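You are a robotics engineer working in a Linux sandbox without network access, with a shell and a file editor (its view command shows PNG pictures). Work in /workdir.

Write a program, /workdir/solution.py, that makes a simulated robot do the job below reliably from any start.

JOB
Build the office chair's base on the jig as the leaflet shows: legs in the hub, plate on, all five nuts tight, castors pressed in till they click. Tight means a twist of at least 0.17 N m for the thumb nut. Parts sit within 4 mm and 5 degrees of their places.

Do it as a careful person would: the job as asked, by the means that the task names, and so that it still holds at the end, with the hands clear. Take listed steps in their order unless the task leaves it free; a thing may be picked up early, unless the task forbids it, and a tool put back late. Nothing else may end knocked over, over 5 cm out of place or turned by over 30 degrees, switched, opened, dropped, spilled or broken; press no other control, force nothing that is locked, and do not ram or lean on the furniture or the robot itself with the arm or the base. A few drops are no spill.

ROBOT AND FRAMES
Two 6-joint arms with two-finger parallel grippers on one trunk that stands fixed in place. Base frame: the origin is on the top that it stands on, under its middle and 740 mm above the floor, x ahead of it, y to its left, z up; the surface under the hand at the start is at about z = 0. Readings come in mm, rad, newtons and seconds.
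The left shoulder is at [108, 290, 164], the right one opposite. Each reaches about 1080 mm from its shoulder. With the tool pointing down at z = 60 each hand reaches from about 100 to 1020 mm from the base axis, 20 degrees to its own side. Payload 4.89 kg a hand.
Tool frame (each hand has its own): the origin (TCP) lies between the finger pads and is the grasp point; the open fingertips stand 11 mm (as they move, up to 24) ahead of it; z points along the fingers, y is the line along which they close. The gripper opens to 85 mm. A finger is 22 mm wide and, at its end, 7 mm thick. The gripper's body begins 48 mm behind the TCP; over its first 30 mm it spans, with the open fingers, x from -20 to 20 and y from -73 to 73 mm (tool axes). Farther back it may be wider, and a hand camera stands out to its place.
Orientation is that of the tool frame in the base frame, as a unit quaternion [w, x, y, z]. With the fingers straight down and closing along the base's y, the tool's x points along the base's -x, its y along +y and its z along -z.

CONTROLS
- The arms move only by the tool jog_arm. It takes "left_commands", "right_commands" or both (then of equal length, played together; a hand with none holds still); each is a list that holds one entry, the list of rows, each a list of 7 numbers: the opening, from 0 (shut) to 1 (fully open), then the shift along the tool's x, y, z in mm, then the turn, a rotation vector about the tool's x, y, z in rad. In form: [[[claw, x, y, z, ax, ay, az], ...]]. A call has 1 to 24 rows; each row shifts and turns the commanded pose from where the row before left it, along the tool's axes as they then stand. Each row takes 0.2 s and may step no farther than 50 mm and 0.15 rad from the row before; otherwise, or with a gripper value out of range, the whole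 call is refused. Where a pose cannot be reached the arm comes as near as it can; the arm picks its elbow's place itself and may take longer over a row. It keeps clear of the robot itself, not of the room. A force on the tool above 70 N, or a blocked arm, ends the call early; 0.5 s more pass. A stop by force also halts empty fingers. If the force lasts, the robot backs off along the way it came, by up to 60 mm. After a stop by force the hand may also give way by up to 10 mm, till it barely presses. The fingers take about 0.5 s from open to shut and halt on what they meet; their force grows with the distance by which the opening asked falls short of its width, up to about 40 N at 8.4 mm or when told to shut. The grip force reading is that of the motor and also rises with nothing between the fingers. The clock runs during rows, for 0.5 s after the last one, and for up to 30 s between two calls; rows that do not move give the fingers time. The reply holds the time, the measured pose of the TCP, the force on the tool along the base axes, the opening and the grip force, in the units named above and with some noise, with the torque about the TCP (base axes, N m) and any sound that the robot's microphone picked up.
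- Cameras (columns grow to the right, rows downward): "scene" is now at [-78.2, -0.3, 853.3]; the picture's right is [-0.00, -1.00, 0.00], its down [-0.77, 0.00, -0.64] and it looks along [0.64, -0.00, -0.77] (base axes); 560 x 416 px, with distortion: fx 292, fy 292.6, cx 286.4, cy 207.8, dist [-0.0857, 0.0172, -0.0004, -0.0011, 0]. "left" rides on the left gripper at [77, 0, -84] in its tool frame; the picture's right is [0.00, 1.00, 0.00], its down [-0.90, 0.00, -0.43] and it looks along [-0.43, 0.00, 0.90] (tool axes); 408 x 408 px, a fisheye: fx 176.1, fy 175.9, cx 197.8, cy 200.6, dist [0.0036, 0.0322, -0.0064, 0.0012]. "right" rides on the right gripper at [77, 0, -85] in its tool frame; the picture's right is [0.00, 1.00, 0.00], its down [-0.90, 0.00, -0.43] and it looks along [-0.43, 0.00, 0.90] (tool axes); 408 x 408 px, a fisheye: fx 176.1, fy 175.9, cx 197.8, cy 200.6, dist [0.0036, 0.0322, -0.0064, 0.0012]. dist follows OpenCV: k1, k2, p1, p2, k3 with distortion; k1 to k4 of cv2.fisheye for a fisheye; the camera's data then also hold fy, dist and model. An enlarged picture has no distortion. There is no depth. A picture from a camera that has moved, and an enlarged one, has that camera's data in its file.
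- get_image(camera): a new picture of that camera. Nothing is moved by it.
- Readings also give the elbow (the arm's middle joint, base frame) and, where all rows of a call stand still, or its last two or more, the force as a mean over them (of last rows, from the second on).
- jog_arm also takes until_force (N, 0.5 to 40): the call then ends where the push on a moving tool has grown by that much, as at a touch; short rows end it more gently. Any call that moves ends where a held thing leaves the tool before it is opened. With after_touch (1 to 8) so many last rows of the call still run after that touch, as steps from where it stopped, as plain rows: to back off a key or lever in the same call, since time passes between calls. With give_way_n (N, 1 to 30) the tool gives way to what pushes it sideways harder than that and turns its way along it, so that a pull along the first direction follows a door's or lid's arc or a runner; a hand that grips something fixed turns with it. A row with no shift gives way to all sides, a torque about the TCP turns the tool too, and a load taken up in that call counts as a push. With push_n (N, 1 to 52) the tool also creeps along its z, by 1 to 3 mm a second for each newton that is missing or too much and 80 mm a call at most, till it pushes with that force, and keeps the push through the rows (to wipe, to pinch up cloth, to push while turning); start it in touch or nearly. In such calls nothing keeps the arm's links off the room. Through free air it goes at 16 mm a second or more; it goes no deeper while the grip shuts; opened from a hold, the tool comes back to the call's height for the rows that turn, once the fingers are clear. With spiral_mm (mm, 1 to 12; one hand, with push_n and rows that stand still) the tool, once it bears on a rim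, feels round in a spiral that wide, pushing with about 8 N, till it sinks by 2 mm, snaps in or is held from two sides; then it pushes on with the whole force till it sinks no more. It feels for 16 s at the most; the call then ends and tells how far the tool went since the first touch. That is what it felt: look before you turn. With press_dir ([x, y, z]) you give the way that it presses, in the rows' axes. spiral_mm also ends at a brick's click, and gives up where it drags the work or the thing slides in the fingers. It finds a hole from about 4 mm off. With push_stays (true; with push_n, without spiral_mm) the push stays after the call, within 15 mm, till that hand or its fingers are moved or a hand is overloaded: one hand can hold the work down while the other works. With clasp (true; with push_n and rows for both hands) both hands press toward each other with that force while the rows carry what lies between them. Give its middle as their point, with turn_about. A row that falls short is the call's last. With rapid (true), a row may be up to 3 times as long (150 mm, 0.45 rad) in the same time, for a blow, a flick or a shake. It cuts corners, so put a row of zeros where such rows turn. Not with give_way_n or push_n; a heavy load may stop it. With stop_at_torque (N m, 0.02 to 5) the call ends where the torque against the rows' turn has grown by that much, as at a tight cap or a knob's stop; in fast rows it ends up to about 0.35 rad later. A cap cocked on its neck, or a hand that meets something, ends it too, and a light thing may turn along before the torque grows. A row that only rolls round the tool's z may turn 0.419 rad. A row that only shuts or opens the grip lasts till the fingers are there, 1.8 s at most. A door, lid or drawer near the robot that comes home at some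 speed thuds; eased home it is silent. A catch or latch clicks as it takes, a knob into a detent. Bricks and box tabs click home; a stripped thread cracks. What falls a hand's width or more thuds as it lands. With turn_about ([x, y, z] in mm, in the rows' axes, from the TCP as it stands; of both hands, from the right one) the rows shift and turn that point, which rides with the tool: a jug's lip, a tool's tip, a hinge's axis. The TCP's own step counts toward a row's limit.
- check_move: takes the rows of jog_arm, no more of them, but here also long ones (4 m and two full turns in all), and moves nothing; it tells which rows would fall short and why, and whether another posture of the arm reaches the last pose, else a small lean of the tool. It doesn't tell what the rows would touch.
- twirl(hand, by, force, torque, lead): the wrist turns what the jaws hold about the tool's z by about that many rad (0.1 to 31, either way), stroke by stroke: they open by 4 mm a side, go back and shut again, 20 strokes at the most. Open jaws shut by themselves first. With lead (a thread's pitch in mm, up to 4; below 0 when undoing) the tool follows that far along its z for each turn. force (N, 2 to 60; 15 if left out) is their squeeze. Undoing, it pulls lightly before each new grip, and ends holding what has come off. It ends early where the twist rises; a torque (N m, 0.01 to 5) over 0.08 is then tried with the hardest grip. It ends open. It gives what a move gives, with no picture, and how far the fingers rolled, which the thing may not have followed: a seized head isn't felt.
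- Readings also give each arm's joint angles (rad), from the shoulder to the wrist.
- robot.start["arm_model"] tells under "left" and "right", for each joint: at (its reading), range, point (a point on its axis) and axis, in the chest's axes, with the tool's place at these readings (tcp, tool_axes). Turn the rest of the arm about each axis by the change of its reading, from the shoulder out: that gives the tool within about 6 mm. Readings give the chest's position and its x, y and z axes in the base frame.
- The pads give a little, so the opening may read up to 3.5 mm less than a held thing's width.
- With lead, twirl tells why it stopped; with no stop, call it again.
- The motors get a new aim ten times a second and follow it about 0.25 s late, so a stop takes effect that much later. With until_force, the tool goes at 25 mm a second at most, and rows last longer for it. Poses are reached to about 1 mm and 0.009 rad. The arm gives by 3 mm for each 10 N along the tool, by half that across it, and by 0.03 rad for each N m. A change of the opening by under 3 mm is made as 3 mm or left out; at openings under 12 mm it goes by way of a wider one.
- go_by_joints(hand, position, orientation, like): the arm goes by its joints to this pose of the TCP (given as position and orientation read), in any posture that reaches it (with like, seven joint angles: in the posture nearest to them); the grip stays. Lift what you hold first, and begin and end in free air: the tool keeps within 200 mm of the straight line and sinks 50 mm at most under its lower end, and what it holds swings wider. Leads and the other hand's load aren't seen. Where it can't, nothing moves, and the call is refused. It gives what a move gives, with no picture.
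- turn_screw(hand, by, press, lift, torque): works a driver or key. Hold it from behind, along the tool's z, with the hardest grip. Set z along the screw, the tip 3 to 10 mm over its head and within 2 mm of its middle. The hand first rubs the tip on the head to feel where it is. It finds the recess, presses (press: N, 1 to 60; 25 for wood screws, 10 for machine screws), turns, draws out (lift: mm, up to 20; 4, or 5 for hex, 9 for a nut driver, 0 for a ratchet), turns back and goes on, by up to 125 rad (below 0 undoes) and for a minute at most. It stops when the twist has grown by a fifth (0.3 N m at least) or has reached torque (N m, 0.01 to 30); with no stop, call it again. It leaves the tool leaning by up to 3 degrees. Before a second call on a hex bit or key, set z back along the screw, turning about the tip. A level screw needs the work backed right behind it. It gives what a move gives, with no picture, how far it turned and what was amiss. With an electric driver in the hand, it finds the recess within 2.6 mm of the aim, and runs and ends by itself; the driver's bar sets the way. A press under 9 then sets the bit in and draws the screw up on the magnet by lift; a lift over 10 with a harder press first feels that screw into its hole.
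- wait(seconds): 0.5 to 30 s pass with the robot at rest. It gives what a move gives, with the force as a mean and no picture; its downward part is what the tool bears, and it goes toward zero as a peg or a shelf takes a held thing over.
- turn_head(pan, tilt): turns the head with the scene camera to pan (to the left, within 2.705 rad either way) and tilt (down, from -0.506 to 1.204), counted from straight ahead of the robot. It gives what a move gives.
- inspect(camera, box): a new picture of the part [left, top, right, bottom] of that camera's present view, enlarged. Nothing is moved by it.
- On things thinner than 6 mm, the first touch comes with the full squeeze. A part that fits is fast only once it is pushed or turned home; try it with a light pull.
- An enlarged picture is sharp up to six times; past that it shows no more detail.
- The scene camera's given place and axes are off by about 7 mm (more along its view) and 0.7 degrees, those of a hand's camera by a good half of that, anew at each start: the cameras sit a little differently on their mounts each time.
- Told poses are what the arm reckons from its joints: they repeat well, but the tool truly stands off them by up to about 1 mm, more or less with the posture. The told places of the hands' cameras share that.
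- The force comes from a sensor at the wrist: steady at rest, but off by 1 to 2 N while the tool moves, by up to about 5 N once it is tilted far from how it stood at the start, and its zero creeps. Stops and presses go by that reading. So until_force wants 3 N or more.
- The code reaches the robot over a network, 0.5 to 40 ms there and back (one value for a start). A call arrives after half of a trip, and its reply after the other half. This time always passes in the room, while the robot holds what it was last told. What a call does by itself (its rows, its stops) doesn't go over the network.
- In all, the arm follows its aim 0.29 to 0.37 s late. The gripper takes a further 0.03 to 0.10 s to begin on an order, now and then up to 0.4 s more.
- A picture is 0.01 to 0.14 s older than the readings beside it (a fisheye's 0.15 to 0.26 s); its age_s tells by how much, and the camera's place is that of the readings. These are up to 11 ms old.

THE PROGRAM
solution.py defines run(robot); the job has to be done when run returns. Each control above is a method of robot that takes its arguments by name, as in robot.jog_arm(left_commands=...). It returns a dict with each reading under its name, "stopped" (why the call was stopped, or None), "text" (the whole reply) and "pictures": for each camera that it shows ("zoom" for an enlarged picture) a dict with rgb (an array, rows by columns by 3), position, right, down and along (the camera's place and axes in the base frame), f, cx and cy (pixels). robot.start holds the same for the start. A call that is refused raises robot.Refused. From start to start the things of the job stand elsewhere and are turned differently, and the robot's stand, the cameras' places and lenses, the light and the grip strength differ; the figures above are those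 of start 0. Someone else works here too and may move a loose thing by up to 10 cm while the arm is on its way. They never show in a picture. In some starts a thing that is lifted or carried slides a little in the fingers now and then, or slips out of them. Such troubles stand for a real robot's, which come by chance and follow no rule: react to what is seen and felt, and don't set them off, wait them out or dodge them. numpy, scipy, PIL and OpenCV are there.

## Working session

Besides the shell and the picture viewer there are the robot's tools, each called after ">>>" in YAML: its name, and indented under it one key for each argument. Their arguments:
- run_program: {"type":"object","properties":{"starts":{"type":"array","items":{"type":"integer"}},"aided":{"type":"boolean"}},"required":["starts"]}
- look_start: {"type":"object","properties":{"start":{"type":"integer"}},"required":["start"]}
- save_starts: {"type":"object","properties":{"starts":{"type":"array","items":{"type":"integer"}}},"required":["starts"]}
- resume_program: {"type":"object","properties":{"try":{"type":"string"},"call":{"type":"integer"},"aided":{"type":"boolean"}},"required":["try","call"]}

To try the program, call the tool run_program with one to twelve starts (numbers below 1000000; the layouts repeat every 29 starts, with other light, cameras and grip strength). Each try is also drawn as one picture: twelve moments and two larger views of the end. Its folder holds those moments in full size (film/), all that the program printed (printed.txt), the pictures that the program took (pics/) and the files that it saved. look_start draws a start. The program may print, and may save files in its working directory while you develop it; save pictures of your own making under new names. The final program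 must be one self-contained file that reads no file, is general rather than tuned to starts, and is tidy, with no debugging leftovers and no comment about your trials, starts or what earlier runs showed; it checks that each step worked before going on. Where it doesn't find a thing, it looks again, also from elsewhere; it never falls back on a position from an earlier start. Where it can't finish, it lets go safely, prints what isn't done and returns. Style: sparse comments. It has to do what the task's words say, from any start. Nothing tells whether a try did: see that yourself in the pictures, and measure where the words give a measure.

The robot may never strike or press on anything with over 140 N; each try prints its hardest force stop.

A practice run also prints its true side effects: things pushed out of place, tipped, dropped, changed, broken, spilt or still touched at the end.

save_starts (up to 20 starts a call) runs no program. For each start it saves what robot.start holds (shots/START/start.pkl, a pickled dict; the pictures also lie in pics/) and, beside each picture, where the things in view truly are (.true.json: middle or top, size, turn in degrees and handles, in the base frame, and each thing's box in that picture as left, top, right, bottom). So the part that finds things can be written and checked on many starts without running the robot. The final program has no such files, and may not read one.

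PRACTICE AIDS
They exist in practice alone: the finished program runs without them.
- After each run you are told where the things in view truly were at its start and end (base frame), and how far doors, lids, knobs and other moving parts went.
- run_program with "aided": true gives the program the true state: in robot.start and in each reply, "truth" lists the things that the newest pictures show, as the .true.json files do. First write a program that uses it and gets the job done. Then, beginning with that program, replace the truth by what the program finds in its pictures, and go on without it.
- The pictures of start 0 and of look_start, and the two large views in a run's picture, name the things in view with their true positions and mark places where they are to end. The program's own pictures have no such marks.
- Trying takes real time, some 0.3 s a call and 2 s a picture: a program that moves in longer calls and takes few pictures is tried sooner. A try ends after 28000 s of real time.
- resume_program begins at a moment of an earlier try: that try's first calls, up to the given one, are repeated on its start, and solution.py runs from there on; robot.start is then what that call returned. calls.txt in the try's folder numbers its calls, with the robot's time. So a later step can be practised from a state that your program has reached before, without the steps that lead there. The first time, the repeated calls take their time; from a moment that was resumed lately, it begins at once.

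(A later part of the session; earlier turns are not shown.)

>>> run_program:
  starts: [44,6,7,30,32,35,37,39,43,45,66,73]
  aided: true

```text
start 44: the program ran to its end; ended at 2053 s after 655 calls; force stops 0; side effects: none; picture: runs/046_start44/film.png
truly, at the start (base frame, mm): base leg middle [740.0, -406.0, 17.0], turned 90.0 degrees; base leg middle [660.0, -406.0, 17.0], turned 90.0 degrees; base leg middle [580.0, -406.0, 17.0], turned 90.0 degrees; base leg middle [500.0, -406.0, 17.0], turned 90.0 degrees; base leg middle [420.0, -406.0, 17.0], turned 90.0 degrees; clamp plate middle [753.0, 496.0, 9.0], turned 146.0 degrees; twin-wheel castor middle [801.0, 248.0, 24.0], turned -62.0 degrees; thumb nut middle [298.0, 331.0, 11.0], turned -91.0 degrees; twin-wheel castor middle [592.0, 427.0, 24.0], turned 25.0 degrees; thumb nut middle [396.0, 443.0, 11.0], turned -22.0 degrees; twin-wheel castor middle [528.0, 235.0, 24.0], turned 94.0 degrees; thumb nut middle [601.0, 248.0, 11.0], turned 76.0 degrees; twin-wheel castor middle [666.0, 267.0, 24.0], turned 118.0 degrees; thumb nut middle [478.0, 511.0, 11.0], turned -103.0 degrees; twin-wheel castor middle [416.0, 195.0, 24.0], turned -169.0 degrees; thumb nut middle [352.0, 440.0, 11.0], turned -87.0 degrees
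truly, at the end (base frame, mm): base leg middle [663.0, -151.0, 51.0], turned -72.0 degrees; base leg middle [489.0, 85.0, 51.0], turned 144.0 degrees; base leg middle [491.0, -96.0, 51.0], turned -143.0 degrees; base leg middle [769.0, -5.0, 51.0], turned 0.0 degrees; base leg middle [662.0, 141.0, 51.0], turned 72.0 degrees; clamp plate middle [615.0, -4.0, 71.0], turned 162.0 degrees; twin-wheel castor middle [393.0, 154.0, 102.0], turned 144.0 degrees; thumb nut middle [597.0, 49.0, 76.0], turned -170.0 degrees; twin-wheel castor middle [700.0, -264.0, 102.0], turned -72.0 degrees; thumb nut middle [558.0, -5.0, 76.0], turned -68.0 degrees; twin-wheel castor middle [396.0, -167.0, 102.0], turned -144.0 degrees; thumb nut middle [597.0, -59.0, 76.0], turned -26.0 degrees; twin-wheel castor middle [698.0, 254.0, 102.0], turned 72.0 degrees; thumb nut middle [661.0, 28.0, 76.0], turned 141.0 degrees; twin-wheel castor middle [887.0, -5.0, 102.0], turned 0.0 degrees; thumb nut middle [661.0, -39.0, 76.0], turned 139.0 degrees
castor 1: the castor is caught
castor 3: the left arm was stopped: stopped in row 6 (left hand): the held thing left the tool; the commanded pose is now the measured one
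The base is built.

start 6: the program ran to its end; ended at 750 s after 330 calls; force stops 0; side effects: none; picture: runs/046_start6/film.png
truly, at the start (base frame, mm): base leg middle [890.0, -406.0, 17.0], turned 90.0 degrees; base leg middle [810.0, -406.0, 17.0], turned 90.0 degrees; base leg middle [730.0, -406.0, 17.0], turned 90.0 degrees; base leg middle [650.0, -406.0, 17.0], turned 90.0 degrees; base leg middle [570.0, -406.0, 17.0], turned 90.0 degrees; clamp plate middle [929.0, 548.0, 9.0], turned 165.0 degrees; twin-wheel castor middle [999.0, 286.0, 24.0], turned -80.0 degrees; thumb nut middle [762.0, 535.0, 11.0], turned -161.0 degrees; twin-wheel castor middle [888.0, 247.0, 24.0], turned 56.0 degrees; thumb nut middle [711.0, 502.0, 11.0], turned 157.0 degrees; twin-wheel castor middle [570.0, 213.0, 24.0], turned 167.0 degrees; thumb nut middle [428.0, 279.0, 11.0], turned 47.0 degrees; twin-wheel castor middle [685.0, 423.0, 24.0], turned 11.0 degrees; thumb nut middle [559.0, 391.0, 11.0], turned 119.0 degrees; twin-wheel castor middle [456.0, 396.0, 24.0], turned 136.0 degrees; thumb nut middle [716.0, 259.0, 11.0], turned 147.0 degrees
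truly, at the end (base frame, mm): base leg middle [920.0, -5.0, 51.0], turned 0.0 degrees; base leg middle [777.0, -397.0, 22.0], turned 82.0 degrees; base leg middle [730.0, -406.0, 17.0], turned 89.0 degrees; base leg middle [813.0, 142.0, 51.0], turned 72.0 degrees; base leg middle [641.0, 86.0, 51.0], turned 144.0 degrees; clamp plate middle [929.0, 548.0, 9.0], turned 165.0 degrees; twin-wheel castor middle [999.0, 286.0, 24.0], turned -80.0 degrees; thumb nut middle [762.0, 535.0, 11.0], turned -161.0 degrees; twin-wheel castor middle [818.0, 434.0, 24.0], turned 0.0 degrees; thumb nut middle [711.0, 502.0, 11.0], turned 157.0 degrees; twin-wheel castor middle [570.0, 213.0, 24.0], turned 167.0 degrees; thumb nut middle [428.0, 279.0, 11.0], turned 47.0 degrees; twin-wheel castor middle [685.0, 423.0, 24.0], turned 11.0 degrees; thumb nut middle [559.0, 391.0, 11.0], turned 119.0 degrees; twin-wheel castor middle [456.0, 396.0, 24.0], turned 136.0 degrees; thumb nut middle [716.0, 259.0, 11.0], turned 147.0 degrees
leg 1: the right arm was stopped: stopped in row 10 (right hand): the held thing left the tool; the commanded pose is now the measured one
leg 3: the right arm was stopped: stopped in row 7 (right hand): the held thing left the tool; the commanded pose is now the measured one
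leg 4: there is no way to take a leg to its seat
leg 4: there is no way to take a leg to its seat
leg 4: there is no way to take a leg to its seat
leg 4: there is no way to take a leg to its seat
leg 4: there is no way to take a leg to its seat
leg 4: there is no way to take a leg to its seat
leg 4: there is no way to take a leg to its seat
leg 4: there is no way to take a leg to its seat
leg 4: there is no way to take a leg to its seat
leg 4: there is no way to take a leg to its seat
leg 4: there is no way to take a leg to its seat
leg 4: there is no way to take a leg to its seat
Not done: leg 4, leg 5, clamp plate, thumb nut 1, thumb nut 2, thumb nut 3, thumb nut 4, thumb nut 5, castor 1, castor 2, castor 3, castor 4, castor 5

start 7: the program ran to its end; ended at 2070 s after 651 calls; force stops 0; side effects: none; picture: runs/046_start7/film.png
truly, at the start (base frame, mm): base leg middle [890.0, -406.0, 17.0], turned 90.0 degrees; base leg middle [810.0, -406.0, 17.0], turned 90.0 degrees; base leg middle [730.0, -406.0, 17.0], turned 90.0 degrees; base leg middle [650.0, -406.0, 17.0], turned 90.0 degrees; base leg middle [570.0, -406.0, 17.0], turned 90.0 degrees; clamp plate middle [950.0, 518.0, 9.0], turned 160.0 degrees; twin-wheel castor middle [933.0, 180.0, 24.0], turned 60.0 degrees; thumb nut middle [616.0, 438.0, 11.0], turned 172.0 degrees; twin-wheel castor middle [953.0, 283.0, 24.0], turned -155.0 degrees; thumb nut middle [438.0, 293.0, 11.0], turned -120.0 degrees; twin-wheel castor middle [641.0, 208.0, 24.0], turned -164.0 degrees; thumb nut middle [979.0, 379.0, 11.0], turned 106.0 degrees; twin-wheel castor middle [710.0, 463.0, 24.0], turned -148.0 degrees; thumb nut middle [494.0, 471.0, 11.0], turned 153.0 degrees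; twin-wheel castor middle [724.0, 583.0, 24.0], turned 126.0 degrees; thumb nut middle [715.0, 258.0, 11.0], turned 135.0 degrees
truly, at the end (base frame, mm): base leg middle [921.0, -5.0, 51.0], turned 0.0 degrees; base leg middle [813.0, -152.0, 51.0], turned -72.0 degrees; base leg middle [641.0, -97.0, 51.0], turned -143.0 degrees; base leg middle [640.0, 85.0, 51.0], turned 144.0 degrees; base leg middle [814.0, 141.0, 51.0], turned 71.0 degrees; clamp plate middle [765.0, -4.0, 71.0], turned 162.0 degrees; twin-wheel castor middle [545.0, 154.0, 102.0], turned 144.0 degrees; thumb nut middle [708.0, -5.0, 76.0], turned -43.0 degrees; twin-wheel castor middle [546.0, -167.0, 102.0], turned -144.0 degrees; thumb nut middle [747.0, 49.0, 76.0], turned 103.0 degrees; twin-wheel castor middle [1039.0, -5.0, 102.0], turned -1.0 degrees; thumb nut middle [747.0, -59.0, 76.0], turned 130.0 degrees; twin-wheel castor middle [851.0, 253.0, 102.0], turned 72.0 degrees; thumb nut middle [811.0, -39.0, 76.0], turned 21.0 degrees; twin-wheel castor middle [850.0, -264.0, 102.0], turned -72.0 degrees; thumb nut middle [811.0, 28.0, 76.0], turned -49.0 degrees
thumb nut 5: the fingers did not close well on the thumb nut
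The base is built.

start 30: the program ran to its end; ended at 2132 s after 685 calls; force stops 0; side effects: none; picture: runs/046_start30/film.png
truly, at the start (base frame, mm): base leg middle [740.0, -456.0, 17.0], turned 90.0 degrees; base leg middle [660.0, -456.0, 17.0], turned 90.0 degrees; base leg middle [580.0, -456.0, 17.0], turned 90.0 degrees; base leg middle [500.0, -456.0, 17.0], turned 90.0 degrees; base leg middle [420.0, -456.0, 17.0], turned 90.0 degrees; clamp plate middle [784.0, 434.0, 9.0], turned 79.0 degrees; twin-wheel castor middle [807.0, 288.0, 24.0], turned -36.0 degrees; thumb nut middle [577.0, 382.0, 11.0], turned 62.0 degrees; twin-wheel castor middle [590.0, 219.0, 24.0], turned -27.0 degrees; thumb nut middle [376.0, 455.0, 11.0], turned 68.0 degrees; twin-wheel castor middle [790.0, 124.0, 24.0], turned 171.0 degrees; thumb nut middle [557.0, 243.0, 11.0], turned 21.0 degrees; twin-wheel castor middle [413.0, 159.0, 24.0], turned -135.0 degrees; thumb nut middle [515.0, 224.0, 11.0], turned 42.0 degrees; twin-wheel castor middle [466.0, 342.0, 24.0], turned -129.0 degrees; thumb nut middle [612.0, 473.0, 11.0], turned -64.0 degrees
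truly, at the end (base frame, mm): base leg middle [490.0, -146.0, 51.0], turned -144.0 degrees; base leg middle [664.0, -202.0, 51.0], turned -72.0 degrees; base leg middle [769.0, -56.0, 51.0], turned 0.0 degrees; base leg middle [491.0, 36.0, 51.0], turned 144.0 degrees; base leg middle [662.0, 92.0, 51.0], turned 72.0 degrees; clamp plate middle [615.0, -55.0, 71.0], turned 18.0 degrees; twin-wheel castor middle [395.0, 106.0, 102.0], turned 144.0 degrees; thumb nut middle [597.0, -1.0, 76.0], turned -84.0 degrees; twin-wheel castor middle [701.0, -314.0, 102.0], turned -71.0 degrees; thumb nut middle [661.0, -22.0, 76.0], turned -53.0 degrees; twin-wheel castor middle [887.0, -57.0, 102.0], turned -1.0 degrees; thumb nut middle [597.0, -109.0, 76.0], turned 132.0 degrees; twin-wheel castor middle [395.0, -215.0, 102.0], turned -144.0 degrees; thumb nut middle [558.0, -55.0, 76.0], turned -168.0 degrees; twin-wheel castor middle [698.0, 204.0, 102.0], turned 72.0 degrees; thumb nut middle [661.0, -89.0, 76.0], turned 27.0 degrees
thumb nut 3: the left arm was stopped: stopped in row 12 (left hand): the held thing left the tool; the commanded pose is now the measured one
The base is built.

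start 32: the program ran to its end; ended at 2056 s after 595 calls; force stops 1, the hardest at 70 N; side effects: none; picture: runs/046_start32/film.png
truly, at the start (base frame, mm): base leg middle [790.0, -356.0, 17.0], turned 90.0 degrees; base leg middle [710.0, -356.0, 17.0], turned 90.0 degrees; base leg middle [630.0, -356.0, 17.0], turned 90.0 degrees; base leg middle [550.0, -356.0, 17.0], turned 90.0 degrees; base leg middle [470.0, -356.0, 17.0], turned 90.0 degrees; clamp plate middle [795.0, 551.0, 9.0], turned 67.0 degrees; twin-wheel castor middle [558.0, 283.0, 24.0], turned 108.0 degrees; thumb nut middle [353.0, 467.0, 11.0], turned -148.0 degrees; twin-wheel castor middle [472.0, 461.0, 24.0], turned 115.0 degrees; thumb nut middle [361.0, 327.0, 11.0], turned -77.0 degrees; twin-wheel castor middle [676.0, 319.0, 24.0], turned 0.0 degrees; thumb nut middle [600.0, 631.0, 11.0], turned -106.0 degrees; twin-wheel castor middle [591.0, 520.0, 24.0], turned -86.0 degrees; twin-wheel castor middle [558.0, 420.0, 24.0], turned -133.0 degrees; thumb nut middle [440.0, 572.0, 11.0], turned -11.0 degrees; leaflet middle [293.0, 44.0, 133.0], turned 106.0 degrees
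truly, at the end (base frame, mm): base leg middle [819.0, 44.0, 51.0], turned 0.0 degrees; base leg middle [540.0, 135.0, 51.0], turned 144.0 degrees; base leg middle [713.0, -102.0, 51.0], turned -72.0 degrees; base leg middle [713.0, 192.0, 51.0], turned 72.0 degrees; base leg middle [541.0, -47.0, 51.0], turned -143.0 degrees; clamp plate middle [666.0, 45.0, 71.0], turned 18.0 degrees; twin-wheel castor middle [750.0, 304.0, 102.0], turned 72.0 degrees; thumb nut middle [711.0, 11.0, 76.0], turned -158.0 degrees; twin-wheel castor middle [749.0, -214.0, 102.0], turned -72.0 degrees; thumb nut middle [711.0, 78.0, 76.0], turned -129.0 degrees; twin-wheel castor middle [445.0, 205.0, 102.0], turned 144.0 degrees; thumb nut middle [647.0, 99.0, 76.0], turned -30.0 degrees; twin-wheel castor middle [446.0, -117.0, 102.0], turned -144.0 degrees; thumb nut middle [647.0, -9.0, 75.0], turned 141.0 degrees; twin-wheel castor middle [938.0, 44.0, 102.0], turned 0.0 degrees; thumb nut middle [608.0, 45.0, 76.0], turned 54.0 degrees
The base is built.

start 35: the program ran to its end; ended at 2187 s after 692 calls; force stops 0; side effects: none; picture: runs/046_start35/film.png
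truly, at the start (base frame, mm): base leg middle [890.0, -406.0, 17.0], turned 90.0 degrees; base leg middle [810.0, -406.0, 17.0], turned 90.0 degrees; base leg middle [730.0, -406.0, 17.0], turned 90.0 degrees; base leg middle [650.0, -406.0, 17.0], turned 90.0 degrees; base leg middle [570.0, -406.0, 17.0], turned 90.0 degrees; clamp plate middle [929.0, 548.0, 9.0], turned 165.0 degrees; twin-wheel castor middle [999.0, 286.0, 24.0], turned -80.0 degrees; thumb nut middle [762.0, 535.0, 11.0], turned -161.0 degrees; twin-wheel castor middle [888.0, 247.0, 24.0], turned 56.0 degrees; thumb nut middle [711.0, 502.0, 11.0], turned 157.0 degrees; twin-wheel castor middle [570.0, 213.0, 24.0], turned 167.0 degrees; thumb nut middle [428.0, 279.0, 11.0], turned 47.0 degrees; twin-wheel castor middle [685.0, 423.0, 24.0], turned 11.0 degrees; thumb nut middle [559.0, 391.0, 11.0], turned 119.0 degrees; twin-wheel castor middle [456.0, 396.0, 24.0], turned 136.0 degrees; thumb nut middle [716.0, 259.0, 11.0], turned 147.0 degrees
truly, at the end (base frame, mm): base leg middle [641.0, 87.0, 51.0], turned 143.0 degrees; base leg middle [641.0, -96.0, 51.0], turned -144.0 degrees; base leg middle [812.0, -152.0, 51.0], turned -73.0 degrees; base leg middle [920.0, -5.0, 51.0], turned 0.0 degrees; base leg middle [813.0, 141.0, 51.0], turned 72.0 degrees; clamp plate middle [765.0, -5.0, 71.0], turned 162.0 degrees; twin-wheel castor middle [850.0, 253.0, 102.0], turned 72.0 degrees; thumb nut middle [747.0, -59.0, 75.0], turned -168.0 degrees; twin-wheel castor middle [847.0, -264.0, 102.0], turned -72.0 degrees; thumb nut middle [708.0, -5.0, 76.0], turned 138.0 degrees; twin-wheel castor middle [546.0, -166.0, 102.0], turned -144.0 degrees; thumb nut middle [747.0,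 49.0, 76.0], turned 123.0 degrees; twin-wheel castor middle [546.0, 157.0, 102.0], turned 144.0 degrees; thumb nut middle [811.0, -39.0, 76.0], turned -61.0 degrees; twin-wheel castor middle [1038.0, -7.0, 102.0], turned -4.0 degrees; thumb nut middle [811.0, 29.0, 76.0], turned 9.0 degrees
thumb nut 1: the thumb nut is no longer where it was
The base is built.

start 37: the program ran to its end; ended at 2371 s after 772 calls; force stops 0; side effects: none; picture: runs/046_start37/film.png
truly, at the start (base frame, mm): base leg middle [790.0, -456.0, 17.0], turned 90.0 degrees; base leg middle [710.0, -456.0, 17.0], turned 90.0 degrees; base leg middle [630.0, -456.0, 17.0], turned 90.0 degrees; base leg middle [550.0, -456.0, 17.0], turned 90.0 degrees; base leg middle [470.0, -456.0, 17.0], turned 90.0 degrees; clamp plate middle [831.0, 428.0, 9.0], turned -127.0 degrees; twin-wheel castor middle [885.0, 95.0, 24.0], turned 51.0 degrees; thumb nut middle [688.0, 226.0, 11.0], turned -108.0 degrees; twin-wheel castor middle [902.0, 237.0, 24.0], turned -154.0 degrees; thumb nut middle [420.0, 381.0, 11.0], turned 127.0 degrees; twin-wheel castor middle [528.0, 400.0, 24.0], turned -177.0 degrees; thumb nut middle [433.0, 74.0, 11.0], turned -136.0 degrees; twin-wheel castor middle [580.0, 527.0, 24.0], turned 8.0 degrees; thumb nut middle [554.0, 150.0, 11.0], turned 103.0 degrees; twin-wheel castor middle [469.0, 150.0, 24.0], turned -99.0 degrees; thumb nut middle [604.0, 440.0, 11.0], turned 80.0 degrees
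truly, at the end (base frame, mm): base leg middle [714.0, -202.0, 51.0], turned -72.0 degrees; base leg middle [712.0, 92.0, 51.0], turned 72.0 degrees; base leg middle [819.0, -55.0, 51.0], turned 0.0 degrees; base leg middle [541.0, 36.0, 51.0], turned 144.0 degrees; base leg middle [541.0, -146.0, 51.0], turned -144.0 degrees; clamp plate middle [666.0, -56.0, 71.0], turned -126.0 degrees; twin-wheel castor middle [445.0, -215.0, 102.0], turned -144.0 degrees; thumb nut middle [608.0, -55.0, 76.0], turned 149.0 degrees; twin-wheel castor middle [748.0, 204.0, 102.0], turned 72.0 degrees; thumb nut middle [711.0, -89.0, 76.0], turned 63.0 degrees; twin-wheel castor middle [937.0, -55.0, 102.0], turned -3.0 degrees; thumb nut middle [647.0, -109.0, 76.0], turned -17.0 degrees; twin-wheel castor middle [751.0, -314.0, 102.0], turned -72.0 degrees; thumb nut middle [711.0, -22.0, 76.0], turned -139.0 degrees; twin-wheel castor middle [446.0, 106.0, 102.0], turned 144.0 degrees; thumb nut middle [647.0, -1.0, 76.0], turned -85.0 degrees
thumb nut 4: the thumb nut does not lie in its seat
castor 1: the left arm was stopped: stopped in row 4 (left hand): the held thing left the tool; the commanded pose is now the measured one
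castor 1: the castor has rolled between the fingers
castor 1: the castor has rolled between the fingers
castor 1: the castor has rolled between the fingers
The base is built.

start 39: the program ran to its end; ended at 1319 s after 494 calls; force stops 1, the hardest at 103 N; side effects: none; picture: runs/046_start39/film.png
truly, at the start (base frame, mm): base leg middle [790.0, -356.0, 17.0], turned 90.0 degrees; base leg middle [710.0, -356.0, 17.0], turned 90.0 degrees; base leg middle [630.0, -356.0, 17.0], turned 90.0 degrees; base leg middle [550.0, -356.0, 17.0], turned 90.0 degrees; base leg middle [470.0, -356.0, 17.0], turned 90.0 degrees; clamp plate middle [826.0, 599.0, 9.0], turned 143.0 degrees; twin-wheel castor middle [863.0, 446.0, 24.0], turned -90.0 degrees; thumb nut middle [463.0, 518.0, 11.0], turned -89.0 degrees; twin-wheel castor middle [565.0, 220.0, 27.0], turned -91.0 degrees; thumb nut middle [560.0, 594.0, 11.0], turned 162.0 degrees; twin-wheel castor middle [789.0, 224.0, 27.0], turned -157.0 degrees; thumb nut middle [580.0, 498.0, 11.0], turned 171.0 degrees; twin-wheel castor middle [565.0, 433.0, 24.0], turned -78.0 degrees; thumb nut middle [467.0, 449.0, 11.0], turned 103.0 degrees; twin-wheel castor middle [472.0, 311.0, 24.0], turned -147.0 degrees; thumb nut middle [774.0, 454.0, 11.0], turned -70.0 degrees
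truly, at the end (base frame, mm): base leg middle [641.0, -394.0, 17.0], turned -150.0 degrees; base leg middle [713.0, 192.0, 51.0], turned 72.0 degrees; base leg middle [819.0, 45.0, 51.0], turned 0.0 degrees; base leg middle [540.0, -46.0, 51.0], turned -144.0 degrees; base leg middle [540.0, 136.0, 51.0], turned 144.0 degrees; clamp plate middle [826.0, 599.0, 9.0], turned 143.0 degrees; twin-wheel castor middle [863.0, 446.0, 24.0], turned -90.0 degrees; thumb nut middle [463.0, 518.0, 11.0], turned -89.0 degrees; twin-wheel castor middle [565.0, 220.0, 27.0], turned -91.0 degrees; thumb nut middle [560.0, 594.0, 11.0], turned 162.0 degrees; twin-wheel castor middle [692.0, 506.0, 18.0], turned 1.0 degrees; thumb nut middle [580.0, 498.0, 11.0], turned 171.0 degrees; twin-wheel castor middle [565.0, 433.0, 24.0], turned -78.0 degrees; thumb nut middle [467.0, 449.0, 11.0], turned 103.0 degrees; twin-wheel castor middle [472.0, 311.0, 24.0], turned -147.0 degrees; thumb nut middle [774.0, 454.0, 11.0], turned -70.0 degrees
leg 4: the leg has slid too far in the fingers
leg 4: the right arm was stopped: stopped in row 13 (right hand): the force on the tool passed its limit at 103 N (the readings are from after the stop); the commanded pose is now the measured one
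leg 4: the leg does not go into its seat
leg 4: there is no way to take a leg to its seat
leg 4: the leg does not go into its seat
leg 4: there is no way to take a leg to its seat
leg 4: the leg does not go into its seat
leg 4: there is no way to take a leg to its seat
leg 4: there is no way to take a leg to its seat
leg 4: the leg does not go into its seat
leg 4: there is no way to take a leg to its seat
leg 4: the leg does not go into its seat
Not done: leg 4, leg 5, clamp plate, thumb nut 1, thumb nut 2, thumb nut 3, thumb nut 4, thumb nut 5, castor 1, castor 2, castor 3, castor 4, castor 5

start 43: the program ran to its end; ended at 1992 s after 629 calls; force stops 0; side effects: none; picture: runs/046_start43/film.png
truly, at the start (base frame, mm): base leg middle [790.0, -356.0, 17.0], turned 90.0 degrees; base leg middle [710.0, -356.0, 17.0], turned 90.0 degrees; base leg middle [630.0, -356.0, 17.0], turned 90.0 degrees; base leg middle [550.0, -356.0, 17.0], turned 90.0 degrees; base leg middle [470.0, -356.0, 17.0], turned 90.0 degrees; clamp plate middle [786.0, 571.0, 9.0], turned -134.0 degrees; twin-wheel castor middle [595.0, 479.0, 24.0], turned 46.0 degrees; thumb nut middle [646.0, 311.0, 11.0], turned -66.0 degrees; twin-wheel castor middle [792.0, 439.0, 24.0], turned 47.0 degrees; thumb nut middle [738.0, 323.0, 11.0], turned 158.0 degrees; twin-wheel castor middle [516.0, 287.0, 24.0], turned -60.0 degrees; thumb nut middle [492.0, 516.0, 11.0], turned 84.0 degrees; twin-wheel castor middle [608.0, 590.0, 24.0], turned 10.0 degrees; thumb nut middle [395.0, 515.0, 11.0], turned 91.0 degrees; twin-wheel castor middle [337.0, 387.0, 24.0], turned 142.0 degrees; thumb nut middle [436.0, 435.0, 11.0], turned 24.0 degrees
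truly, at the end (base frame, mm): base leg middle [713.0, -101.0, 51.0], turned -72.0 degrees; base leg middle [541.0, 137.0, 51.0], turned 143.0 degrees; base leg middle [713.0, 192.0, 51.0], turned 72.0 degrees; base leg middle [539.0, -44.0, 51.0], turned -145.0 degrees; base leg middle [820.0, 45.0, 51.0], turned 0.0 degrees; clamp plate middle [665.0, 45.0, 71.0], turned 162.0 degrees; twin-wheel castor middle [749.0, 304.0, 102.0], turned 72.0 degrees; thumb nut middle [608.0, 45.0, 76.0], turned -129.0 degrees; twin-wheel castor middle [443.0, -112.0, 102.0], turned -144.0 degrees; thumb nut middle [647.0, -9.0, 76.0], turned -103.0 degrees; twin-wheel castor middle [447.0, 208.0, 102.0], turned 144.0 degrees; thumb nut middle [711.0, 11.0, 76.0], turned -167.0 degrees; twin-wheel castor middle [938.0, 45.0, 102.0], turned 0.0 degrees; thumb nut middle [711.0, 79.0, 76.0], turned -85.0 degrees; twin-wheel castor middle [749.0, -214.0, 102.0], turned -72.0 degrees; thumb nut middle [647.0, 99.0, 76.0], turned 77.0 degrees
The base is built.

start 45: the program ran to its end; ended at 1953 s after 602 calls; force stops 0; side effects: none; picture: runs/046_start45/film.png
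truly, at the start (base frame, mm): base leg middle [790.0, -406.0, 17.0], turned 90.0 degrees; base leg middle [710.0, -406.0, 17.0], turned 90.0 degrees; base leg middle [630.0, -406.0, 17.0], turned 90.0 degrees; base leg middle [550.0, -406.0, 17.0], turned 90.0 degrees; base leg middle [470.0, -406.0, 17.0], turned 90.0 degrees; clamp plate middle [807.0, 505.0, 9.0], turned 47.0 degrees; twin-wheel castor middle [874.0, 126.0, 24.0], turned 61.0 degrees; thumb nut middle [385.0, 570.0, 11.0], turned -63.0 degrees; twin-wheel castor middle [822.0, 420.0, 25.0], turned -19.0 degrees; thumb nut middle [451.0, 411.0, 11.0], turned -5.0 degrees; twin-wheel castor middle [622.0, 421.0, 24.0], turned 88.0 degrees; thumb nut middle [650.0, 517.0, 11.0], turned -124.0 degrees; twin-wheel castor middle [592.0, 261.0, 24.0], turned -144.0 degrees; thumb nut middle [345.0, 278.0, 11.0], turned 166.0 degrees; twin-wheel castor middle [458.0, 194.0, 24.0], turned -56.0 degrees; thumb nut middle [523.0, 465.0, 11.0], turned 66.0 degrees
truly, at the end (base frame, mm): base leg middle [713.0, -151.0, 51.0], turned -72.0 degrees; base leg middle [540.0, 85.0, 51.0], turned 144.0 degrees; base leg middle [713.0, 141.0, 51.0], turned 72.0 degrees; base leg middle [540.0, -96.0, 51.0], turned -144.0 degrees; base leg middle [819.0, -6.0, 51.0], turned 0.0 degrees; clamp plate middle [665.0, -6.0, 71.0], turned 18.0 degrees; twin-wheel castor middle [445.0, 154.0, 102.0], turned 145.0 degrees; thumb nut middle [711.0, 28.0, 76.0], turned 142.0 degrees; twin-wheel castor middle [445.0, -166.0, 102.0], turned -144.0 degrees; thumb nut middle [711.0, -39.0, 76.0], turned 71.0 degrees; twin-wheel castor middle [750.0, 253.0, 102.0], turned 72.0 degrees; thumb nut middle [647.0, 49.0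, 76.0], turned 62.0 degrees; twin-wheel castor middle [937.0, -6.0, 102.0], turned -1.0 degrees; thumb nut middle [647.0, -59.0, 76.0], turned -19.0 degrees; twin-wheel castor middle [750.0, -264.0, 102.0], turned -72.0 degrees; thumb nut middle [608.0, -5.0, 76.0], turned 137.0 degrees
The base is built.

start 66: the program ran to its end; ended at 2140 s after 669 calls; force stops 0; side effects: none; picture: runs/046_start66/film.png
truly, at the start (base frame, mm): base leg middle [790.0, -456.0, 17.0], turned 90.0 degrees; base leg middle [710.0, -456.0, 17.0], turned 90.0 degrees; base leg middle [630.0, -456.0, 17.0], turned 90.0 degrees; base leg middle [550.0, -456.0, 17.0], turned 90.0 degrees; base leg middle [470.0, -456.0, 17.0], turned 90.0 degrees; clamp plate middle [831.0, 428.0, 9.0], turned -127.0 degrees; twin-wheel castor middle [885.0, 95.0, 24.0], turned 51.0 degrees; thumb nut middle [688.0, 226.0, 11.0], turned -108.0 degrees; twin-wheel castor middle [902.0, 237.0, 24.0], turned -154.0 degrees; thumb nut middle [420.0, 381.0, 11.0], turned 127.0 degrees; twin-wheel castor middle [528.0, 400.0, 24.0], turned -177.0 degrees; thumb nut middle [433.0, 74.0, 11.0], turned -136.0 degrees; twin-wheel castor middle [580.0, 527.0, 24.0], turned 8.0 degrees; thumb nut middle [554.0, 150.0, 11.0], turned 103.0 degrees; twin-wheel castor middle [469.0, 150.0, 24.0], turned -99.0 degrees; thumb nut middle [604.0, 440.0, 11.0], turned 80.0 degrees
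truly, at the end (base frame, mm): base leg middle [713.0, -203.0, 51.0], turned -72.0 degrees; base leg middle [819.0, -56.0, 51.0], turned 0.0 degrees; base leg middle [711.0, 92.0, 51.0], turned 73.0 degrees; base leg middle [540.0, 35.0, 51.0], turned 144.0 degrees; base leg middle [541.0, -147.0, 51.0], turned -143.0 degrees; clamp plate middle [666.0, -55.0, 71.0], turned 162.0 degrees; twin-wheel castor middle [446.0, -217.0, 102.0], turned -144.0 degrees; thumb nut middle [647.0, -1.0, 76.0], turned 75.0 degrees; twin-wheel castor middle [746.0, 205.0, 102.0], turned 72.0 degrees; thumb nut middle [711.0, -89.0, 76.0], turned 178.0 degrees; twin-wheel castor middle [937.0, -57.0, 102.0], turned -1.0 degrees; thumb nut middle [647.0, -109.0, 76.0], turned -68.0 degrees; twin-wheel castor middle [750.0, -315.0, 102.0], turned -72.0 degrees; thumb nut middle [711.0, -22.0, 76.0], turned -164.0 degrees; twin-wheel castor middle [444.0, 104.0, 102.0], turned 144.0 degrees; thumb nut middle [608.0, -55.0, 76.0], turned 78.0 degrees
thumb nut 1: the fingers did not close well on the thumb nut
castor 5: the castor has rolled between the fingers
The base is built.

start 73: the program ran to its end; ended at 1991 s after 626 calls; force stops 0; side effects: none; picture: runs/046_start73/film.png
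truly, at the start (base frame, mm): base leg middle [740.0, -406.0, 17.0], turned 90.0 degrees; base leg middle [660.0, -406.0, 17.0], turned 90.0 degrees; base leg middle [580.0, -406.0, 17.0], turned 90.0 degrees; base leg middle [500.0, -406.0, 17.0], turned 90.0 degrees; base leg middle [420.0, -406.0, 17.0], turned 90.0 degrees; clamp plate middle [753.0, 496.0, 9.0], turned 146.0 degrees; twin-wheel castor middle [801.0, 248.0, 24.0], turned -62.0 degrees; thumb nut middle [298.0, 331.0, 11.0], turned -91.0 degrees; twin-wheel castor middle [592.0, 427.0, 24.0], turned 25.0 degrees; thumb nut middle [396.0, 443.0, 11.0], turned -22.0 degrees; twin-wheel castor middle [527.0, 235.0, 24.0], turned 94.0 degrees; thumb nut middle [601.0, 248.0, 11.0], turned 76.0 degrees; twin-wheel castor middle [665.0, 267.0, 24.0], turned 118.0 degrees; thumb nut middle [477.0, 511.0, 11.0], turned -103.0 degrees; twin-wheel castor middle [415.0, 195.0, 24.0], turned -169.0 degrees; thumb nut middle [351.0, 440.0, 11.0], turned -87.0 degrees
truly, at the end (base frame, mm): base leg middle [662.0, -152.0, 51.0], turned -72.0 degrees; base leg middle [662.0, 142.0, 51.0], turned 72.0 degrees; base leg middle [769.0, -5.0, 51.0], turned 0.0 degrees; base leg middle [491.0, -96.0, 51.0], turned -144.0 degrees; base leg middle [491.0, 86.0, 51.0], turned 144.0 degrees; clamp plate middle [616.0, -5.0, 71.0], turned 90.0 degrees; twin-wheel castor middle [395.0, 155.0, 102.0], turned 144.0 degrees; thumb nut middle [597.0, 49.0, 76.0], turned -168.0 degrees; twin-wheel castor middle [887.0, -5.0, 102.0], turned 0.0 degrees; thumb nut middle [558.0, -5.0, 76.0], turned 132.0 degrees; twin-wheel castor middle [395.0, -166.0, 102.0], turned -144.0 degrees; thumb nut middle [597.0, -59.0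, 76.0], turned -155.0 degrees; twin-wheel castor middle [699.0, -264.0, 102.0], turned -71.0 degrees; thumb nut middle [661.0, 29.0, 76.0], turned -80.0 degrees; twin-wheel castor middle [698.0, 254.0, 102.0], turned 72.0 degrees; thumb nut middle [661.0, -39.0, 76.0], turned -112.0 degrees
The base is built.
```

```bash
cd /workdir/dev; awk '/== leg 4/{f=1} f' ../runs/046_start39/log.txt | grep -v "fitted" | head -70 | cut -c1-300
```

```text
== leg 4 call 156 t=331.8 real 442 missing [0, 0, 0, 0]
    study leg [159, 161] [-0.1 -0.2  0.4  1.1 -0.3  0.1] 0.93 225 | est-true [-0.6  0.3  1.3] yaw 90.0 tilt 10
    recognise leg [159, 161] -> [ 549.7 -506.9   53. ] ypr [90.1  9.5  0.5] 0.93 225 | est-true [-0.6  0.3  1.3] yaw 90.0 tilt 10 11.7s
  take #161 right leg at [ 549.4 -355.7   18.3] cost 2.1 w 47.3 g [112.   0.   1.] ypr [  0.   0. 180.] to seat [664.4  44.8  62. ] ypr [-144.    0.    0.]
    glance leg [163] [-0.2 -0.   0.  -0.  -0.  -0.1] 0.99 127 | est-true [-0.8  0.3  1.3] yaw 90.0 tilt 10
    grip #165 w=47.3 F=[-0.4, 0.0, -0.1] T=[-0.01, -0.06, 0.03]
   -> width 47.3
  insert #166 
    hover hub [172] [ 1.3  0.7  0.   0.  -0.   0. ] 0.77 30 
    #174 t=372.7 jog_arm {'until_force': 5} p=[576.6, -19.0, 111.9] F=[-0.6, -0.8, -2.8] w=47.5 g=42.0 ['stopped in row 5 (right hand): TOUCH']
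    #175 t=376.4 jog_arm {'push_n': 10, 'spiral_mm': 4} p=[574.6, -20.7, 88.1] F=[1.2, 0.8, -1.5] w=47.5 g=41.5 ['the right tool went since the first touch: [-1.6, -1.3, -23.1]', 'stopped in row 6 (right hand): it sank and bears again, or is held from two sides']
    #176 t=377.4 jog_arm {'until_force': 4} p=[574.6, -20.7, 88.2] F=[0.7, 0.5, -2.3] w=47.5 g=41.5 ['stopped in row 2 (right hand): TOUCH']
leg 4: the leg has slid too far in the fingers
  lay_down #186 
    #187 t=397.4 jog_arm {'until_force': 14} p=[555.7, -34.7, 145.5] F=[-1.0, -0.2, 0.5] w=44.4 g=37.5 ['stopped in row 5 (right hand): TOUCH']
    #188 t=399.7 jog_arm {} p=[565.1, -86.0, 165.9] F=[-0.3, 0.4, 0.0] w=0.0 g=34.1 ['stopped in row 8 (right hand): the held thing left the tool']
  look_at #188 [565.1 -86.    0. ] 300
    recognise leg [191] -> [387.  -90.   15.6] ypr [ 21.6  -5.2 -81.5] 0.62 23 | est-true [-15.2  -1.6 -85.6] yaw -144.0 tilt 15 6.8s
    recognise leg [192] -> [612.3  42.   22.8] ypr [-141.6    1.3   83.5] 0.55 13 | est-true [-52.3 -21.3 -95.9] yaw -144.0 tilt 15 6.0s
    recognise leg [193] -> [668.9  75.   28.7] ypr [-140.9   -2.7   81.7] 0.61 17 | est-true [  5.5  10.4 -79.2] yaw -144.0 tilt 15 12.6s
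  look_at #193 [ 574.5 -195.2    0. ] 280
  look_at #195 [574.4  44.8   0. ] 280
    recognise leg [200] -> [ 427.7 -203.2   41.9] ypr [51.4  1.1 81.9] 0.63 24 | est-true [-31.9 -36.5 -76.3] yaw -144.0 tilt 15 8.2s
    recognise leg [201] -> [767.3 412.3  11.5] ypr [-170.6   -1.7   90.2] 0.00 -inf | est-true [-96.9 185.9 -34.9] yaw 72.0 tilt 0 2.8s
  look_at #201 [ 334.5 -195.3    0. ] 280
  look_at #204 [334.4  44.7   0. ] 280
  look_at #207 [ 814.5 -195.1    0. ] 280
  look_at #210 [814.4  44.9   0. ] 280
    recognise leg [214] -> [ 313.  -162.7  -15.9] ypr [ 30.6 -11.1 174.9] 0.57 20 | est-true [-107.2  -45.4  -91.1] yaw -144.0 tilt 15 4.8s
  look_at #214 [ 574.6 -435.2    0. ] 280
    recognise leg [218] -> [ 193.  -584.2  123.4] ypr [ 9.6  2.1 88.3] 0.44 -1 | est-true [-445.9 -193.5  100.6] yaw 90.0 tilt 10 5.6s
  look_at #218 [574.3 284.8   0. ] 280
  look_at #221 [ 334.6 -435.3    0. ] 280
  look_at #224 [ 814.6 -435.1    0. ] 280
    #225 t=501.9 jog_arm {} p=[464.7, -112.2, 162.8] F=[-0.6, -6.1, -1.3] w=85.2 g=0.0 ['stops so far: 1, the hardest at 103 N', 'stopped in row 13 (right hand): the force on the tool passed its limit at 103 N (the readings are from after the stop)']
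leg 4: the right arm was stopped: stopped in row 13 (right hand): the force on the tool passed its limit at 103 N (the readings are from after the stop); the commanded pose is now the measured one
    study leg [229, 231] [-0.2 -0.3  0.1 -0.7 -0.5  0.2] 0.94 226 | est-true [-0.3  0.4  1.4] yaw 90.0 tilt 10
    recognise leg [229, 231] -> [ 789.8 -506.8   53. ] ypr [90.   9.5 -0.1] 0.94 225 | est-true [-0.3  0.4  1.4] yaw 90.0 tilt 10 9.1s
  take #231 right leg at [ 789.7 -355.6   18.4] cost 2.7 w 47.3 g [114.1   0.    0.8] ypr [  0.  10. 180.] to seat [664.4  44.8  62. ] ypr [-144.    0.    0.]
    glance leg [234] [-0.2  0.1 -0.  -0.  -0.1 -0.1] 0.97 118 | est-true [-0.5  0.5  1.4] yaw 90.0 tilt 10
    grip #236 w=47.3 F=[-0.3, -0.3, 0.0] T=[0.06, -0.07, 0.07]
   -> width 47.3
  insert #237 
    hover hub [240] [ 0.4  1.2  0.  -0.  -0.   0.1] 0.64 7 
    #242 t=542.7 jog_arm {'until_force': 5} p=[573.0, -22.7, 103.3] F=[0.2, 0.9, -2.1] w=47.3 g=41.3 ['stops so far: 1, the hardest at 103 N', 'stopped in row 4 (right hand): TOUCH']
    #243 t=560.1 jog_arm {'push_n': 10, 'spiral_mm': 4} p=[572.0, -21.2, 103.0] F=[1.3, 0.5, 4.3] w=47.3 g=41.8 ['the right tool went since the first touch: [-0.9, 1.4, 0.3]', 'stops so far: 1, the hardest at 103 N']
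    hover hub [247] [ 0.2 -0.1  0.   0.  -0.   0.3] 0.73 12 
    #249 t=566.2 jog_arm {'until_force': 5} p=[572.9, -22.4, 103.9] F=[0.0, 0.5, -2.2] w=47.3 g=41.7 ['stops so far: 1, the hardest at 103 N', 'stopped in row 4 (right hand): TOUCH']
    #250 t=583.5 jog_arm {'push_n': 10, 'spiral_mm': 4} p=[573.8, -23.3, 103.4] F=[0.9, 0.4, 5.1] w=47.3 g=41.7 ['the right tool went since the first touch: [0.4, -1.1, 0.0]', 'stops so far: 1, the hardest at 103 N']
    hover hub [254] [ 0.6  0.5  0.1  0.  -0.   0.3] 0.71 13 
    #256 t=589.7 jog_arm {'until_force': 5} p=[573.7, -21.5, 104.6] F=[-0.3, -0.1, -1.7] w=47.3 g=41.9 ['stops so far: 1, the hardest at 103 N', 'stopped in row 4 (right hand): TOUCH']
    #257 t=607.0 jog_arm {'push_n': 10, 'spiral_mm': 4} p=[574.2, -19.0, 103.8] F=[1.0, 0.8, 3.8] w=47.3 g=41.9 ['the right tool went since the first touch: [0.1, 2.4, -0.1]', 'stops so far: 1, the hardest at 103 N']
leg 4: the leg does not go into its seat
  lay_down #259 
    #263 t=621.4 jog_arm {'until_force': 4} p=[620.8, -429.2, 36.4] F=[0.1, -0.2, -2.3] w=47.3 g=41.7 ['stops so far: 1, the hardest at 103 N', 'stopped in row 14 (right hand): TOUCH']
  look_at #265 [ 625.  -420.5    0. ] 300
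    recognise leg [269] -> [ 634.6 -337.5  104.9] ypr [-112.    -3.    83.4] 0.34 -19 | est-true [-55.9 -89.3  95.1] yaw 60.0 tilt 10 3.9s
    recognise leg [270] -> [648.1  74.9 -18.4] ypr [-152.8   -9.9 -173.6] 0.81 43 | est-true [-27.7  52.9 -33.7] yaw -144.0 tilt 0 5.7s
  make_room #270 cost inf
    recognise leg [274] -> [ 427.5 -161.9   44.1] ypr [37.   6.9 83.5] 0.51 7 | est-true [  3.7 -16.2 -26.6] yaw -144.0 tilt 0 5.9s
    recognise leg [275] -> [ 430.5 -174.4   54.8] ypr [47.5  9.6 76.2] 0.45 -5 | est-true [-14.1 -10.2 -24.2] yaw -144.0 tilt 0 4.2s
    recognise leg [276] -> [662.5  29.7 -15.5] ypr [-144.2  -13.5  170.6] 0.53 13 | est-true [  2.  -12.4 -21.6] yaw -144.0 tilt 0 5.3s
leg 4: there is no way to take a leg to its seat
    recognise leg [280] -> [ 647.5 -338.    -1.5] ypr [-126.    -3.7  178.3] 0.21 -40 | est-true [-83.8 -67.7   0.7] yaw 60.0 tilt 10 3.2s
    study leg [281, 283] [-1.6 -0.6 -0.6  1.8 -0.1  0.1] 0.88 214 | est-true [-1.1  0.3  0.9] yaw 60.0 tilt 10
    recognise leg [281, 283] -> [ 565.  -526.    52.8] ypr [60.2  9.6  1.9] 0.88 214 | est-true [-1.1  0.3  0.9] yaw 60.0 tilt 10 4.5s
  take #283 right leg at [ 639.9 -394.7   17.9] cost 3.1 w 45.4 g [135.    0.    4.3] ypr [  0.   0. 180.] to seat [664.4  44.8  62. ] ypr [-144.    0.    0.]
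    glance leg [286] [-0.1 -0.2  0.2 -0.1 -0.1  0. ] 0.95 113 | est-true [-1.2  0.1  1.1] yaw 60.0 tilt 10
    grip #288 w=46.1 F=[-0.2, -1.0, 0.3] T=[0.14, -0.02, 0.0]
   -> width 46.1
```

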